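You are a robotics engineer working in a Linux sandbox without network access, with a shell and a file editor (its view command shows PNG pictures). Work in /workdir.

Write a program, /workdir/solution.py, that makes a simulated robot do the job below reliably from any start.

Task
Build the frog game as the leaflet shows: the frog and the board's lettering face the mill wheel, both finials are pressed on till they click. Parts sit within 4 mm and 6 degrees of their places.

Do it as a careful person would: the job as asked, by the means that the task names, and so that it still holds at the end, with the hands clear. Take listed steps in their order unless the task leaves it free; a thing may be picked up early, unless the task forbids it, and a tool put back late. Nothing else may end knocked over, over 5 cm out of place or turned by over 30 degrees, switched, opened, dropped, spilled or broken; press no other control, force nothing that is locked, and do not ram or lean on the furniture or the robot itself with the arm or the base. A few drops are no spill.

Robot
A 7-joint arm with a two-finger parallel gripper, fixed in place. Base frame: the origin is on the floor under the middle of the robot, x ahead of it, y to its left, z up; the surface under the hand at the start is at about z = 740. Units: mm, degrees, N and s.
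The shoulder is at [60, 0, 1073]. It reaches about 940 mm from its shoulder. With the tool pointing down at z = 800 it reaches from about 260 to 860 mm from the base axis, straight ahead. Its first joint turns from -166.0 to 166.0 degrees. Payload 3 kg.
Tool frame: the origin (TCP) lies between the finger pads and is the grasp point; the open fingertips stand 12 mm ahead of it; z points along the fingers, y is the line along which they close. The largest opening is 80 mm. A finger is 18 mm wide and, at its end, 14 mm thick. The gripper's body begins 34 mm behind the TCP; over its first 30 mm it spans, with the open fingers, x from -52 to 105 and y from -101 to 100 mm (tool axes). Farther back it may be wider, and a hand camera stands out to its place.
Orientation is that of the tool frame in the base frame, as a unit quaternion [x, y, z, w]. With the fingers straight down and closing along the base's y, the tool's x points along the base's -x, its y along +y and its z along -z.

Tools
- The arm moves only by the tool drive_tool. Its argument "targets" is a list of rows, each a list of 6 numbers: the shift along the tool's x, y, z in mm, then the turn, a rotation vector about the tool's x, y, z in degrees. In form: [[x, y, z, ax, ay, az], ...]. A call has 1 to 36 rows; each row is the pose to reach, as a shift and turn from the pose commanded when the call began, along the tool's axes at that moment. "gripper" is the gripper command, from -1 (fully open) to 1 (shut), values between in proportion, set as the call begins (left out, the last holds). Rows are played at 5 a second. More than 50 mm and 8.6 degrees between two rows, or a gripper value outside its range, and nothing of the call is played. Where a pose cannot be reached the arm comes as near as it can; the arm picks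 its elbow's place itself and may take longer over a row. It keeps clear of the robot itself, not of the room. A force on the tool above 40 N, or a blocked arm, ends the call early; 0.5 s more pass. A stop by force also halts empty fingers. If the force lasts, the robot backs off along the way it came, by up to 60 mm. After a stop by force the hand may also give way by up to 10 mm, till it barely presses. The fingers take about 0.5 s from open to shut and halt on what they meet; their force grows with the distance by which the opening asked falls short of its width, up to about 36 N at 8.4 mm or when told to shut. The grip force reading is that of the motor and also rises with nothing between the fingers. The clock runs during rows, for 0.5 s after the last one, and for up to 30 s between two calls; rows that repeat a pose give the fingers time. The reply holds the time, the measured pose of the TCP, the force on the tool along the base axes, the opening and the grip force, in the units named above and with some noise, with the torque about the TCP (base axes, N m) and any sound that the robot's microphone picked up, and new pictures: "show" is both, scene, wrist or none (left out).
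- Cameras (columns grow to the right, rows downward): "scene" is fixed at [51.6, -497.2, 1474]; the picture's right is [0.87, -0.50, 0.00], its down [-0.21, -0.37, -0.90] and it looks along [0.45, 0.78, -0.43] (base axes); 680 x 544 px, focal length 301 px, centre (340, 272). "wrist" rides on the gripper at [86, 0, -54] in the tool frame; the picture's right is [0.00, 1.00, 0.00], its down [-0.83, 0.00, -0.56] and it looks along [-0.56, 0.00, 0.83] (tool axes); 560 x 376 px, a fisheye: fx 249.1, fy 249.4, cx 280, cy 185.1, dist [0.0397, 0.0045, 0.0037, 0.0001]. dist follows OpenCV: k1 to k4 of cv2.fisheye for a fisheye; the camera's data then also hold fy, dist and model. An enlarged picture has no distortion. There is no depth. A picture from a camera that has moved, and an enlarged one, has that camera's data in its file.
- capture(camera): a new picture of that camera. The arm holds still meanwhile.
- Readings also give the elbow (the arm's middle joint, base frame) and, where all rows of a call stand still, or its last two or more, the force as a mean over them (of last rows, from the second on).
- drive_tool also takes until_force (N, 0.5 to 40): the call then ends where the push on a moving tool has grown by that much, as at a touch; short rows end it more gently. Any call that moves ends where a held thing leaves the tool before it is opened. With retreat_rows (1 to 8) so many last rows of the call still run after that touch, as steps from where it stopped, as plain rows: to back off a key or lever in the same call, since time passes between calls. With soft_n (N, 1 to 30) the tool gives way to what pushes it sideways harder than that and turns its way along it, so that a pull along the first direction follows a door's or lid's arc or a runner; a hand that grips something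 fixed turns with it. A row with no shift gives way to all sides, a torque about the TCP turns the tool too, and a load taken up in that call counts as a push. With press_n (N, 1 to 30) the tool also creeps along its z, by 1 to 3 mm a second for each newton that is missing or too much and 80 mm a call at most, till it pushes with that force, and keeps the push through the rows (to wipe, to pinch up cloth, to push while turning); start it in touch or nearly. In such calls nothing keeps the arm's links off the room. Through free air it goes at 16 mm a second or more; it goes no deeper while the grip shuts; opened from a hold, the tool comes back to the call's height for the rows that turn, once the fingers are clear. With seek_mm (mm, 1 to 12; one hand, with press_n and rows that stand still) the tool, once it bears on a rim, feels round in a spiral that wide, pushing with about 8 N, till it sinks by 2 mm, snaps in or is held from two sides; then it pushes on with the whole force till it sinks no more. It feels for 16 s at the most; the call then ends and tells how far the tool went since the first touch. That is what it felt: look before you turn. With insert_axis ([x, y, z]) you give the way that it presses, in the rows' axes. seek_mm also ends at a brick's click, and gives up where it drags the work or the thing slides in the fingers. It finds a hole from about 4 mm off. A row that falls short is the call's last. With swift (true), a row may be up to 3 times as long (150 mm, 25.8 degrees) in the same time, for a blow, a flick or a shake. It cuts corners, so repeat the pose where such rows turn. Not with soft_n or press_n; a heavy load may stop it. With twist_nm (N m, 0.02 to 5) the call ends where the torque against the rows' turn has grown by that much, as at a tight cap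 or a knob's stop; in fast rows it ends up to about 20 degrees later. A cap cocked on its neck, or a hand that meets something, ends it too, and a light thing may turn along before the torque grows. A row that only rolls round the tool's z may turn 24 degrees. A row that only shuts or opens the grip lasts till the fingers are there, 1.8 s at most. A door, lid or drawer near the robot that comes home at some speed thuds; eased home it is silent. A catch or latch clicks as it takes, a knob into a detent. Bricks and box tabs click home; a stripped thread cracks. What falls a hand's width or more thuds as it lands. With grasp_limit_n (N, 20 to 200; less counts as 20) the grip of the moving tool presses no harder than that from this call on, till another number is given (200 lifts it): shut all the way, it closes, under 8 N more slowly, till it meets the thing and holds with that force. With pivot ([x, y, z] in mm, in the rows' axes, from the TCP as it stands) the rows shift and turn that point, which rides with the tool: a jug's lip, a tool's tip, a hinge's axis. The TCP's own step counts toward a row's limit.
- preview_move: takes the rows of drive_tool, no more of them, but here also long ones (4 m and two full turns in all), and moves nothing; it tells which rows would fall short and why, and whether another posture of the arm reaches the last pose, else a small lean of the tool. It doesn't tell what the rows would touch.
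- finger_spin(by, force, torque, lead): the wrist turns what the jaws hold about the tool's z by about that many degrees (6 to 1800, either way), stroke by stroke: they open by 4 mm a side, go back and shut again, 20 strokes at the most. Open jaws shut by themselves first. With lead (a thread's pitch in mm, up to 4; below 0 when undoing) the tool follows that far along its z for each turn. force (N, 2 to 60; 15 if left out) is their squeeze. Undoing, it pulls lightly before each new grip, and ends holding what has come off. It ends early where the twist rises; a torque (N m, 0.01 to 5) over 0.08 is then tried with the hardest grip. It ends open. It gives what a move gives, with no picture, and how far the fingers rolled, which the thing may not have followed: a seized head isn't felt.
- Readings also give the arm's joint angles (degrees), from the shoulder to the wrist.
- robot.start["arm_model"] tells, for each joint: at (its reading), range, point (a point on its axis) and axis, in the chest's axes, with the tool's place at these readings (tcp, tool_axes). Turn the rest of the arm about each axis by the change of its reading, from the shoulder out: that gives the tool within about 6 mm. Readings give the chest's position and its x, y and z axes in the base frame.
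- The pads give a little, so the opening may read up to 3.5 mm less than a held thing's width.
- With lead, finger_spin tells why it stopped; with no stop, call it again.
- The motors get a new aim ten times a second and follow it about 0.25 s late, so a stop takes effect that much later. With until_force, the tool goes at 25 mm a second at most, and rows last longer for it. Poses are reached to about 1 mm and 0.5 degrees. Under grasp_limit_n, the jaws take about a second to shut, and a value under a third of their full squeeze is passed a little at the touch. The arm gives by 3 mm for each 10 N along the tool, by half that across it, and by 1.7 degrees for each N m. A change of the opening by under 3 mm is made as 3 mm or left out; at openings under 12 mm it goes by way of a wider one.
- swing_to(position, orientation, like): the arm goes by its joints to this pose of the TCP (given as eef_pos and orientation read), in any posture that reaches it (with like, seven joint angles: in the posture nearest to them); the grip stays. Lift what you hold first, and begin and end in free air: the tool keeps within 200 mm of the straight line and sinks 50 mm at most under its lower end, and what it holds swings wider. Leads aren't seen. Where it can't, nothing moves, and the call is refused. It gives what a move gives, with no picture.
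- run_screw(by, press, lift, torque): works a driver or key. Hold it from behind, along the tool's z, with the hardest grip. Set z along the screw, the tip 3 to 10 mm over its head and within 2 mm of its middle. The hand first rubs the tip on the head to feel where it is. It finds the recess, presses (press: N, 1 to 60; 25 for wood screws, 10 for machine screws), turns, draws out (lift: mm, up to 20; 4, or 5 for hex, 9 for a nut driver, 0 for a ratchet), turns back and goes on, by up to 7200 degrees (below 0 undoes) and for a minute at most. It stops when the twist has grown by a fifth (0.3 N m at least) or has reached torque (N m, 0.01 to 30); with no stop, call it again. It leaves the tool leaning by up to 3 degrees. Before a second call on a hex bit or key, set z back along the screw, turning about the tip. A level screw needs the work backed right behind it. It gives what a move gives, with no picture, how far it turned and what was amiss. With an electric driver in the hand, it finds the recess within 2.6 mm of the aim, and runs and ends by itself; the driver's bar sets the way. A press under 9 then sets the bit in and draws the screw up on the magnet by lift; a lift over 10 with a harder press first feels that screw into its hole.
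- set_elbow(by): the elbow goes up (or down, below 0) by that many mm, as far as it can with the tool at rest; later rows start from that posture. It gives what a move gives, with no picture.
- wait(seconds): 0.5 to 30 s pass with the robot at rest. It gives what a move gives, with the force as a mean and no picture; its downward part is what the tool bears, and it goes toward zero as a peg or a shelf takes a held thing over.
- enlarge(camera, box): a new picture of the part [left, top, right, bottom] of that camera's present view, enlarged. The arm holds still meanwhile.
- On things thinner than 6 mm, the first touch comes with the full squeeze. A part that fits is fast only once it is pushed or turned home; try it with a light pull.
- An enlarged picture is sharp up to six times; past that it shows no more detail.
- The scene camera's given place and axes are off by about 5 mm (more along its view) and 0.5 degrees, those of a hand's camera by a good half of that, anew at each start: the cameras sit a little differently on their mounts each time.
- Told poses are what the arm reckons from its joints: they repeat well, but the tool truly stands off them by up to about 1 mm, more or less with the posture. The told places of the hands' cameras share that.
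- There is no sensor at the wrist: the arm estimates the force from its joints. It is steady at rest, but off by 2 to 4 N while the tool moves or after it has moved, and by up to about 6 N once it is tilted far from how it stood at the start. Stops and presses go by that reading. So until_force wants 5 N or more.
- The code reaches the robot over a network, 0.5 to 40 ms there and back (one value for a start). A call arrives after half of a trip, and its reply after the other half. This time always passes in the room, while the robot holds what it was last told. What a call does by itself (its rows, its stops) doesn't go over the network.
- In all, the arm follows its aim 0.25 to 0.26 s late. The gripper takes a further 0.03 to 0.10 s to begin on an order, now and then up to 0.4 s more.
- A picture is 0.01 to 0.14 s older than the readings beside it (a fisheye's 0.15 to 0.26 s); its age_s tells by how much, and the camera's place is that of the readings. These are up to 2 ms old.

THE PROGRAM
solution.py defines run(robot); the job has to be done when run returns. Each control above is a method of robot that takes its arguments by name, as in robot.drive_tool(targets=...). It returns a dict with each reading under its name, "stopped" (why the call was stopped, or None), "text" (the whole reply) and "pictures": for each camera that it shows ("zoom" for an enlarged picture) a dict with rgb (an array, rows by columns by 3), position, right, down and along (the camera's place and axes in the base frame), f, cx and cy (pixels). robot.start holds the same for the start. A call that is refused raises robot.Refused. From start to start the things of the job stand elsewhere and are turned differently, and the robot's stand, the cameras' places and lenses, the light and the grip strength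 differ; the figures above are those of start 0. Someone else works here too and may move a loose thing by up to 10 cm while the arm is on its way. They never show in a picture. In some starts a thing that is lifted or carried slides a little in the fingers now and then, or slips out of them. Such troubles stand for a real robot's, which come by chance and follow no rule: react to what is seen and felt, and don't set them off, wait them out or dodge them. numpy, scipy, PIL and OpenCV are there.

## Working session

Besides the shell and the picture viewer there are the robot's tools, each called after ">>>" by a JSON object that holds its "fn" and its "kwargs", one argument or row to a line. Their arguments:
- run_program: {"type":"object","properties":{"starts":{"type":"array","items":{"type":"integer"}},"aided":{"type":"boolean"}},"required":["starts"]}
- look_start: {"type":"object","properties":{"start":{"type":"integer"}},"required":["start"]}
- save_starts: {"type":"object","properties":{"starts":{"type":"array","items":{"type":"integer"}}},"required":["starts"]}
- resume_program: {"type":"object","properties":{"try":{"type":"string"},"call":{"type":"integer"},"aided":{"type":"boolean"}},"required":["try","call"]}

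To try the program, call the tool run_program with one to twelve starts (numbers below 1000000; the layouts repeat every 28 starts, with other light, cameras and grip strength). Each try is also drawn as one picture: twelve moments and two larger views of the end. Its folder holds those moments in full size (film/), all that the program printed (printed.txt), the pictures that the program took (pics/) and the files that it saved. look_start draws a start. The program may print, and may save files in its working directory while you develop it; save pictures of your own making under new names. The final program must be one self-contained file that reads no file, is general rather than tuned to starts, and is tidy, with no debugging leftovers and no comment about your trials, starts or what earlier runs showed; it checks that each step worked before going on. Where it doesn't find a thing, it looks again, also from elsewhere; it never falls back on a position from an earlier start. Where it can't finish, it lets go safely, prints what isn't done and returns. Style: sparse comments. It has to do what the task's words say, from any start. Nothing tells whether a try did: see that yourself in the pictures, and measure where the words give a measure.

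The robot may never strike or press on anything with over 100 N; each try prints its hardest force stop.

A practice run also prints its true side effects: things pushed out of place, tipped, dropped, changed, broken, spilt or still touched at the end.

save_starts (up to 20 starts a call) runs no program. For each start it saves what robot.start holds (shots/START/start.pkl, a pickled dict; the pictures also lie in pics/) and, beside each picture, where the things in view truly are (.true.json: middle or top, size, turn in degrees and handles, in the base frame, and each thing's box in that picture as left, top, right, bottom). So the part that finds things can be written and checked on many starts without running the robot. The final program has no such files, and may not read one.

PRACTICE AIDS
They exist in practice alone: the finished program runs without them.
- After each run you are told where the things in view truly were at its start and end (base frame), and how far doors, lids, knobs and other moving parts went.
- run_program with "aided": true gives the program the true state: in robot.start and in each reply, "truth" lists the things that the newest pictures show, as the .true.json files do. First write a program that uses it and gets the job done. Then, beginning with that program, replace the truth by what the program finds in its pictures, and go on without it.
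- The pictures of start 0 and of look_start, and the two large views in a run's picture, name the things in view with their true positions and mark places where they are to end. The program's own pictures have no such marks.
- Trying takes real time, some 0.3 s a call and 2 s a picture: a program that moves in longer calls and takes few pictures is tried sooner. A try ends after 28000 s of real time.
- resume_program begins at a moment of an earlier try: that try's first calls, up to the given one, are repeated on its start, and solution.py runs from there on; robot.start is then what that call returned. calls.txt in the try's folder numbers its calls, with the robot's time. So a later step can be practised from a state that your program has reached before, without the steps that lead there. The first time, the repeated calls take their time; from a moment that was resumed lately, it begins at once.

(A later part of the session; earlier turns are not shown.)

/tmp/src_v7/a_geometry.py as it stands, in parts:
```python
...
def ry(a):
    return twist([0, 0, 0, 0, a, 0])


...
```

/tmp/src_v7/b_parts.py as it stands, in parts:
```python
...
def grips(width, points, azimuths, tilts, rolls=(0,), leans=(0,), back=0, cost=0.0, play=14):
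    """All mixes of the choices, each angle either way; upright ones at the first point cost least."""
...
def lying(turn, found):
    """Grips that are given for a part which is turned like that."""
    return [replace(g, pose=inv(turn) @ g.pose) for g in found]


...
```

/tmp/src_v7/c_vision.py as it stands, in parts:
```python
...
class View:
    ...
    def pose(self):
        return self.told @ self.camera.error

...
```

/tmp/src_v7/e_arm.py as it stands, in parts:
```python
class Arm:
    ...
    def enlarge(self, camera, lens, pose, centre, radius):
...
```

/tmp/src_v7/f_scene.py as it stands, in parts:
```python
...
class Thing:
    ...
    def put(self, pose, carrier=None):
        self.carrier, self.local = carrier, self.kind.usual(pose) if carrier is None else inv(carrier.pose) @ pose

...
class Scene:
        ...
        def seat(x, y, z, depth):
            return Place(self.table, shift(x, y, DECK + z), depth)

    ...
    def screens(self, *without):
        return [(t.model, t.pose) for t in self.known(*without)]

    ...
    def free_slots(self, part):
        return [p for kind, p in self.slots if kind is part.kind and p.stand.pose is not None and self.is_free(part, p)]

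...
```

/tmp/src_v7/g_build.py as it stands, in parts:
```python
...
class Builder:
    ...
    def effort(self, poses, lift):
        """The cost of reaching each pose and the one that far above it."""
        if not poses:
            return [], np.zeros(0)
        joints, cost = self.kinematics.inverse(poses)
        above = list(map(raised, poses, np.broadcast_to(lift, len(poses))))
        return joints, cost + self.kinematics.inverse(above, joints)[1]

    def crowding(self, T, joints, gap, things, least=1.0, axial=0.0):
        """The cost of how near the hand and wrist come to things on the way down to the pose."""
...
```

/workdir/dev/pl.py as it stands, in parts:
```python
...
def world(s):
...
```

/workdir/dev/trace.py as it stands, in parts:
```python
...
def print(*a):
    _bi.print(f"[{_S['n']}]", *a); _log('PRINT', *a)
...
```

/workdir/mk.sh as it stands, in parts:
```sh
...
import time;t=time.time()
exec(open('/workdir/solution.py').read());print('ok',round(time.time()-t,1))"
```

View /workdir/v/a.jpg

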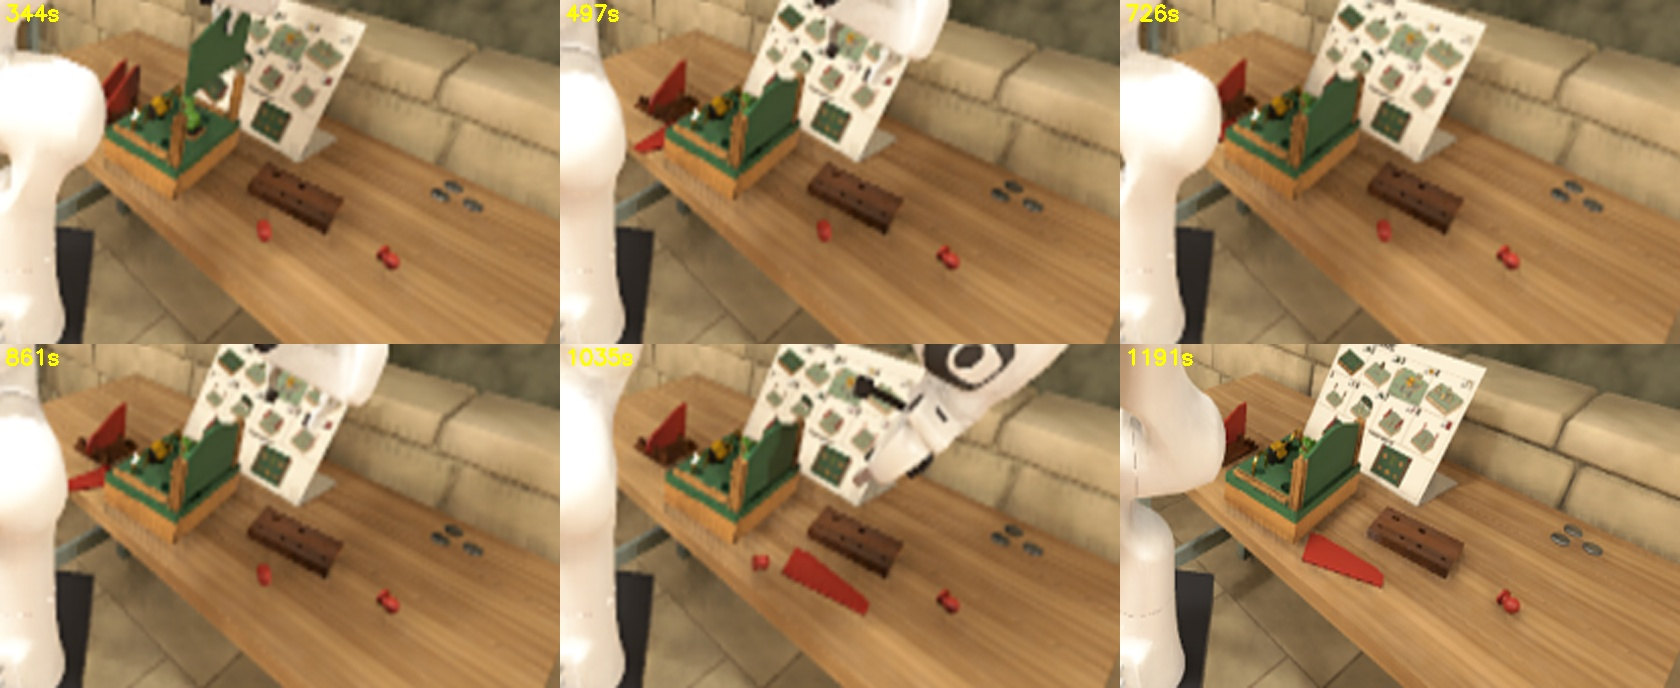

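View /workdir/v/b.jpg

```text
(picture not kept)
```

```bash
cd /workdir && awk '$2>1030 && $2<1062' runs/038_start113/calls.txt | tr '\n' ';' | cut -c1-1500; cmp solution.py /tmp/solution_v7.py && echo same
```

```text
636 1035.5 s swing_to;637 1036.5 s wait;638 1036.5 s capture;639 1039.8 s drive_tool;640 1040.8 s wait;641 1040.8 s enlarge;642 1042.1 s drive_tool;643 1044.0 s drive_tool;644 1044.8 s drive_tool;645 1046.4 s drive_tool;646 1047.1 s drive_tool;647 1048.6 s drive_tool;648 1049.3 s drive_tool;649 1050.7 s drive_tool;650 1052.4 s drive_tool;
same
```

```bash
cd /workdir && cat > solution.py <<'P'
import numpy as np, cv2
from scipy.spatial.transform import Rotation as R
def run(robot):
    Z=[[0]*6];ims=[]
    def pic():
        robot.wait(seconds=0.5); ims.append(cv2.resize(robot.enlarge(camera='wrist',box=[130,100,430,330])['pictures']['zoom']['rgb'],(450,345))[...,::-1])
    def p(t,r): print(t,r['eef_pos'],r['wrist_force'],r['finger_gap'],r['grasp_force'])
    r=robot.start;p('start',r);M=R.from_quat(r['orientation']).as_matrix();print(M.round(2).tolist());pic()
    r=robot.drive_tool(targets=Z*6,gripper=1.0,grasp_limit_n=20);p('soft',r);pic()
    r=robot.drive_tool(targets=Z*4,gripper=1.0,grasp_limit_n=200);p('hard',r);pic()
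    r=robot.drive_tool(targets=[[*(M[2]*4*k),0,0,0] for k in range(1,8)]);p('up',r);pic()
    cv2.imwrite('t.jpg',np.hstack(ims))
P
```

```text
(no output)
```

>>> {"fn": "resume_program", "kwargs": {
  "try": "038_start113",
  "call": 646
}}

```text
start 113: the program ran to its end; ended at 1059 s after 11 calls; force stops 0; side effects: none; picture: runs/039_start113/film.png
truly, at the start (base frame, mm): game table middle [343.0, 513.0, 791.0], turned -128.0 degrees; corner post middle [590.0, 433.0, 808.0], turned -36.0 degrees; hoop middle [566.0, 383.0, 779.0], turned -36.0 degrees; corner post middle [638.0, 397.0, 808.0], turned -36.0 degrees; hoop middle [638.0, 329.0, 779.0], turned -36.0 degrees; back board middle [113.0, 746.0, 807.0], turned 56.0 degrees; side board middle [156.0, 717.0, 794.0], turned -34.0 degrees; side board middle [199.0, 688.0, 794.0], turned -34.0 degrees; frog middle [481.0, 317.0, 777.0], turned 13.0 degrees; mill wheel middle [522.0, 153.0, 754.0], turned -160.0 degrees; finial middle [523.0, 253.0, 754.0], turned -115.0 degrees; finial middle [755.0, 222.0, 754.0], turned -68.0 degrees
truly, at the end (base frame, mm): game table middle [343.0, 513.0, 791.0], turned -128.0 degrees; corner post middle [497.0, 561.0, 853.0], turned -128.0 degrees; hoop middle [350.0, 609.0, 823.0], turned -128.0 degrees; corner post middle [334.0, 353.0, 853.0], turned 142.0 degrees; hoop middle [252.0, 484.0, 823.0], turned 52.0 degrees; back board middle [416.0, 457.0, 869.0], turned -128.0 degrees; side board middle [148.0, 727.0, 794.0], turned -40.0 degrees; side board middle [462.0, 308.0, 744.0], turned -18.0 degrees; frog middle [374.0, 489.0, 847.0], turned -128.0 degrees; mill wheel middle [301.0, 547.0, 833.0], turned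 52.0 degrees; finial middle [362.0, 326.0, 754.0], turned -64.0 degrees; finial middle [755.0, 222.0, 754.0], turned -68.0 degrees; post holder middle [620.0, 380.0, 751.0], turned -36.0 degrees
start [543.3, 241.4, 755.9] [1.4, -1.4, 0.5] 80.0 0.0
[[-0.71, 0.49, -0.5], [0.4, 0.87, 0.28], [0.58, -0.0, -0.82]]
soft [542.7, 240.8, 756.2] [1.9, -1.0, 1.8] 0.0 0.0
hard [542.7, 240.8, 756.2] [1.9, -1.1, 1.8] 0.0 0.2
up [542.9, 240.9, 783.8] [1.4, -1.5, 0.0] 0.0 0.1
```

```bash
cd /workdir && cp solution.py /tmp/t_grip.py && cp /tmp/solution_v7.py solution.py && d=$(ls -dt runs/* | head -1) && echo $d && cp $d/t.jpg v/a.jpg
```

```text
runs/039_start113
```

View /workdir/v/a.jpg

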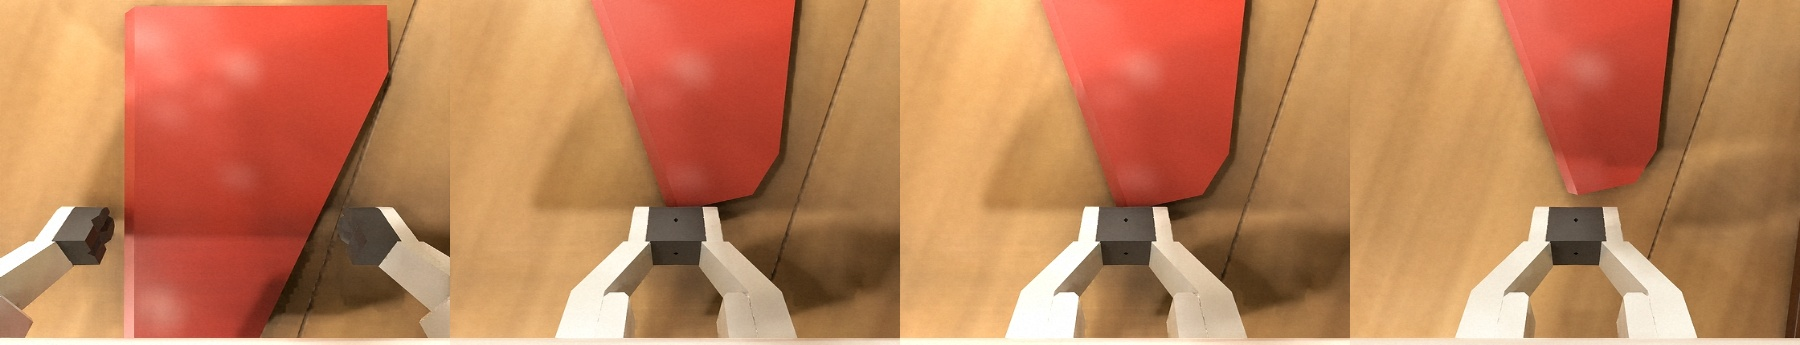

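```bash
cd /workdir && python3 - <<'P'
s=open('/tmp/t_grip.py').read()
s=s.replace("print(M.round(2).tolist());pic()","""
    up=M[2]
    robot.drive_tool(targets=[[*(up*6),*(up*5)],[*(up*6),*(up*-5*0)]][1:])
    robot.drive_tool(targets=[[0,0,0,*(up*-5)],[0,0,0,*(up*-10.5)]])
    r=robot.drive_tool(targets=[[*(up*-k),0,0,0] for k in range(1,12)],until_force=6);p('down',r);pic()""").replace("as_matrix();\n","as_matrix()\n")
s=s.replace("r=robot.drive_tool(targets=Z*6,gripper=1.0,grasp_limit_n=20);p('soft',r);pic()","""for g in (68,64,60,56,52): r=robot.drive_tool(targets=Z*2,gripper=1-g/40);p(g,r)
    pic()""")
open('/workdir/solution.py','w').write(s)
P
```

```text
(no output)
```

>>> {"fn": "resume_program", "kwargs": {
  "try": "038_start113",
  "call": 646
}}

```text
start 113: the program ran to its end; ended at 1064 s after 18 calls; force stops 0; side effects: none; picture: runs/040_start113/film.png
truly, at the start (base frame, mm): game table middle [343.0, 513.0, 791.0], turned -128.0 degrees; corner post middle [590.0, 433.0, 808.0], turned -36.0 degrees; hoop middle [566.0, 383.0, 779.0], turned -36.0 degrees; corner post middle [638.0, 397.0, 808.0], turned -36.0 degrees; hoop middle [638.0, 329.0, 779.0], turned -36.0 degrees; back board middle [113.0, 746.0, 807.0], turned 56.0 degrees; side board middle [156.0, 717.0, 794.0], turned -34.0 degrees; side board middle [199.0, 688.0, 794.0], turned -34.0 degrees; frog middle [481.0, 317.0, 777.0], turned 13.0 degrees; mill wheel middle [522.0, 153.0, 754.0], turned -160.0 degrees; finial middle [523.0, 253.0, 754.0], turned -115.0 degrees; finial middle [755.0, 222.0, 754.0], turned -68.0 degrees
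truly, at the end (base frame, mm): game table middle [343.0, 513.0, 791.0], turned -128.0 degrees; corner post middle [497.0, 561.0, 853.0], turned -128.0 degrees; hoop middle [350.0, 609.0, 823.0], turned -128.0 degrees; corner post middle [334.0, 353.0, 853.0], turned 142.0 degrees; hoop middle [251.0, 484.0, 823.0], turned 52.0 degrees; back board middle [416.0, 457.0, 869.0], turned -128.0 degrees; side board middle [148.0, 727.0, 794.0], turned -40.0 degrees; side board middle [456.0, 311.0, 744.0], turned -32.0 degrees; frog middle [374.0, 489.0, 847.0], turned -128.0 degrees; mill wheel middle [301.0, 547.0, 833.0], turned 52.0 degrees; finial middle [396.0, 272.0, 754.0], turned 106.0 degrees; finial middle [755.0, 222.0, 754.0], turned -68.0 degrees; post holder middle [620.0, 380.0, 751.0], turned -36.0 degrees
start [543.3, 241.4, 755.9] [1.4, -1.4, 0.5] 80.0 0.0
down [543.7, 240.4, 755.2] [1.1, -2.7, 2.6] 79.9 0.1
68 [542.6, 240.5, 755.1] [1.5, -2.4, 0.8] 68.0 0.1
64 [542.6, 240.5, 755.0] [1.5, -2.1, 0.9] 64.0 0.0
60 [542.7, 241.4, 755.5] [2.2, -1.7, 1.9] 60.5 0.0
56 [542.7, 241.3, 755.4] [2.2, -1.7, 1.8] 56.5 0.0
52 [542.7, 241.3, 755.4] [2.1, -1.8, 1.8] 52.6 0.1
hard [543.0, 241.1, 755.0] [1.0, -1.0, 1.2] 0.0 29.2
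up [543.1, 241.1, 782.7] [1.1, -0.4, 1.0] 0.0 29.6
```

```bash
cd /workdir && cp solution.py /tmp/t_grip2.py && cp /tmp/solution_v7.py solution.py && d=$(ls -dt runs/* | head -1) && echo $d && cp $d/t.jpg v/a.jpg
```

```text
runs/040_start113
```

View /workdir/v/a.jpg

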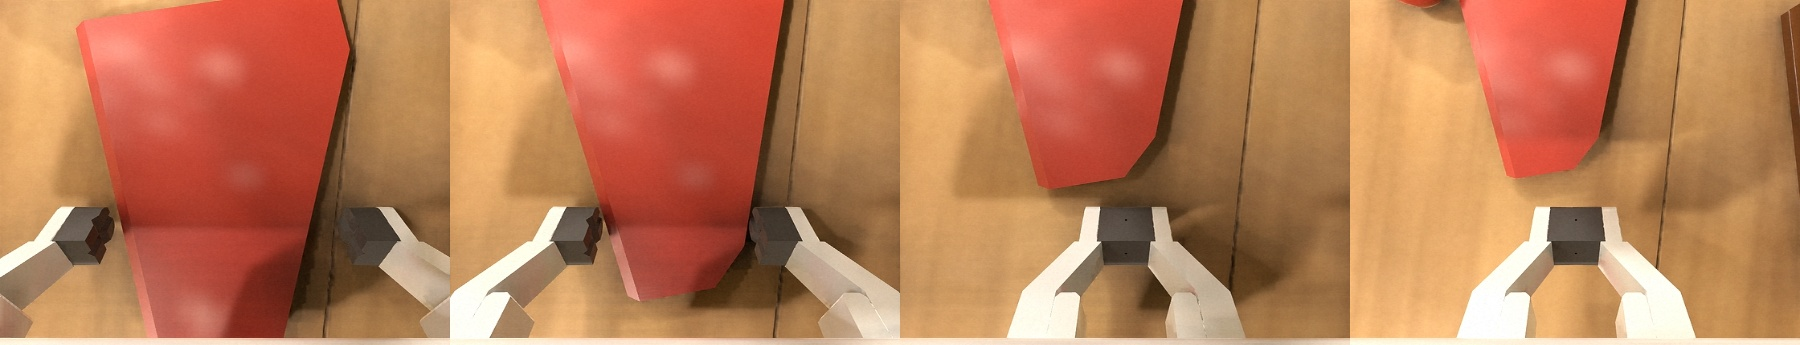

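```bash
cd /workdir && python3 - <<'P' | tail -30
import glob,re
for r in sorted(glob.glob('runs/0*')):
    try: L=open(r+'/log.txt').read().split('\n')
    except OSError: continue
    g=None;side=False;w=0
    for l in L:
        if l.startswith('ROUTE'): side='side' in l
        m=re.match(r'  -> \(.*?array\((\[.*?\])\), array\((\[.*?\])\), array\(\[.*?\]\), (\d+)',l)
        if m and int(m[3])>0: g=(m[1],m[2],m[3]) if side and int(m[3])>=60 else None
        if g and "'gripper': 1.0" in l:
            print('\n',r[5:],re.sub(' +','',' '.join(g)),'gap',l.split(' g ')[1][:5],end=' ');g=None;w=14
        elif w and ' g ' in l:
            w-=1
            if w%4==0: print(l.split(' g ')[1][:5],end=' ')
P
```

```text
 036_start60 [-12.9,-56.8,24.3][0.61,0.75,0.24]67 gap 0.0  66.7  66.7  66.7  79.6  
 036_start61 [-12.2,-14.,34.1][0.94,-0.34,-0.]80 gap 67.7  67.7  79.7  79.7  
 037_start63 [12.3,-56.,26.][-0.94,0.34,-0.]64 gap 0.0  63.6  79.7  79.7  79.7  
 037_start63 [10.,-55.,26.][-1.,0.,-0.]64 gap 51.1  51.1  49.4  49.2  49.2  
```

```bash
cd /workdir/dev && cat > hz.py <<'P'
from pl import *
G=[g for y,h in ((-30,62),(-55,52),(-15,68)) for g in lying(ry(90),grips(h,[(h/2,y,0)],[90],(0,),(0,),back=3,cost=3,play=12))]
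G+=[g for y,h in ((-30,62),(-55,52),(-15,68)) for g in lying(ry(-90),grips(h,[(-h/2,y,0)],[90],(0,),(0,),back=3,cost=3,play=12))]
out=[]
for s in range(28):
    b=world(s);sc=b.scene
    if sc.rack.pose is None: continue
    for q in sc.parts[:7]: q.put(q.seat.pose,q.seat.stand)
    row=[]
    for twin in (0,1):
        p,tw=sc.parts[7:9]
        if twin: tw.put(tw.seat.pose,tw.seat.stand)
        S=[pl for pl in sc.free_slots(p) if pl.pose[2,1]<-.9]
        for half in (G[:len(G)//2],G[len(G)//2:]):
            Ts=[pl.pose@g.pose for pl in S for g in half]
            J,C=b.effort(Ts,44)
            row.append(sum(np.isfinite(c) and np.isfinite(b.crowding(T,q,72,sc.screens(p))) for T,q,c in zip(Ts,J,C)))
    out.append(f'{s}:'+'/'.join(map(str,row)))
print(' '.join(out))
P
timeout 550 python3 hz.py
```

```text
0:0/0/0/0 1:1/0/1/0 2:0/0/0/0 3:2/0/2/0 4:0/0/0/0 5:0/0/0/0 6:0/0/0/0 7:6/3/16/10 8:5/4/9/9 9:0/0/0/0 10:2/1/8/6 11:2/1/6/6 12:0/1/0/0 13:0/4/2/6 14:0/5/1/7 15:3/1/7/3 16:2/0/2/0 17:0/0/0/0 18:0/0/0/0 19:0/0/0/0 20:5/6/8/10 21:0/0/0/0 22:0/0/0/0 23:1/0/0/0 24:2/1/3/1 25:0/1/0/2 26:0/0/0/0 27:0/0/0/0
```

```bash
cd /workdir && cmp solution.py runs/038_start121/solution.py && echo "identical to the tested file" && python3 - <<'P'
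import cv2,glob,numpy as np
C=[]
for s in (112,114,115,116,117,118,119,120,121):
    Z=sorted(glob.glob(f'runs/038_start{s}/pics/*_zoom.png'),key=lambda f:int(f.split('/')[-1].split('_')[0]))
    W=sorted(int(f.split('/')[-1].split('_')[0]) for f in glob.glob(f'runs/038_start{s}/pics/*_wrist.png'))
    N=[int(f.split('/')[-1].split('_')[0]) for f in Z]
    w=[a for a,b in zip(W,W[1:]+[N[-1]]) if b-a>18][-1]
    f=next(f for f,n in zip(Z,N) if n>w)
    C.append(cv2.putText(cv2.resize(cv2.imread(f),(400,330),interpolation=cv2.INTER_AREA),str(s),(5,22),0,.7,(0,255,255),2))
cv2.imwrite('v/end.jpg',np.vstack([np.hstack(C[k:k+3]) for k in (0,3,6)]))
P
```

```text
identical to the tested file
```

View /workdir/v/end.jpg

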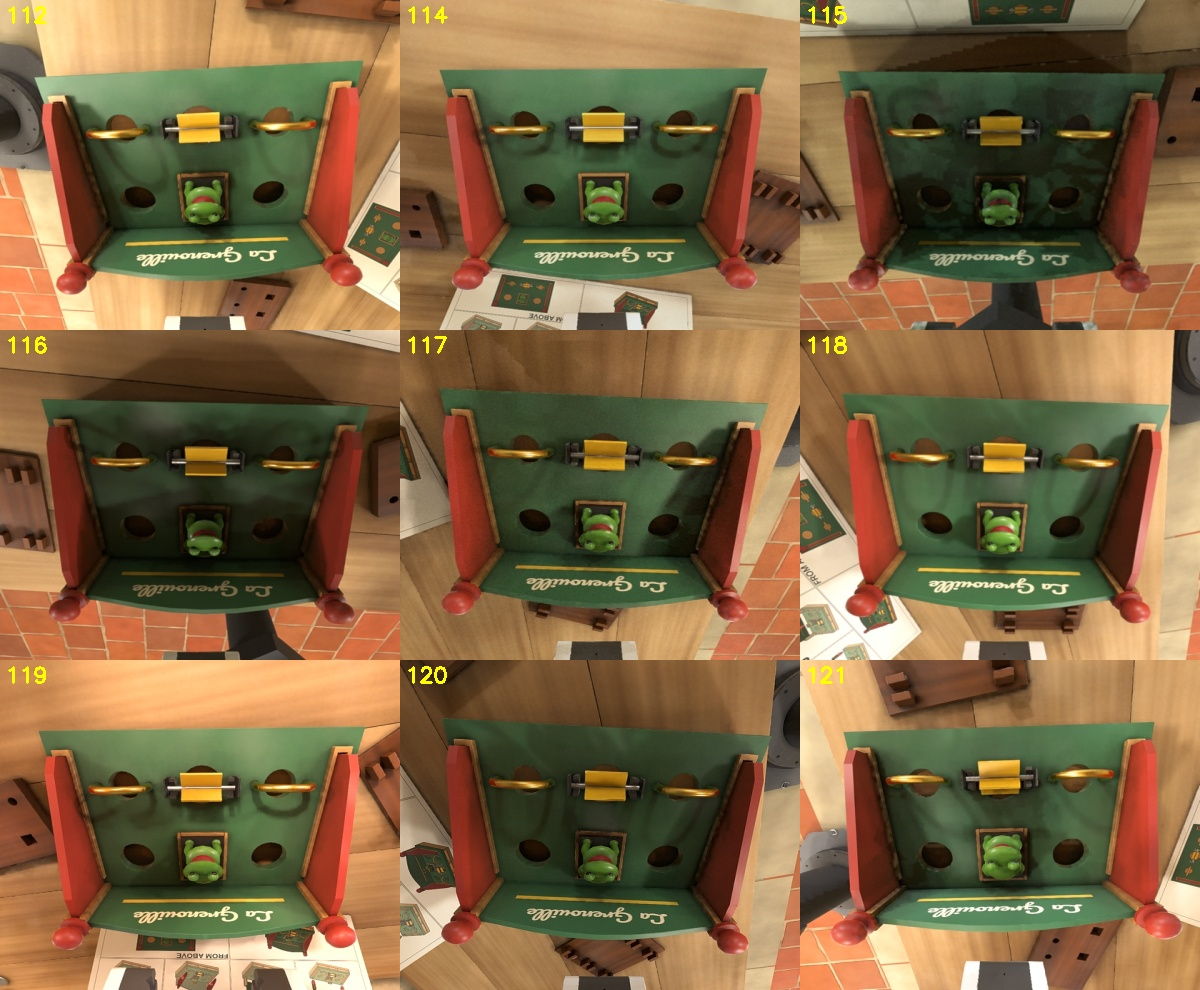

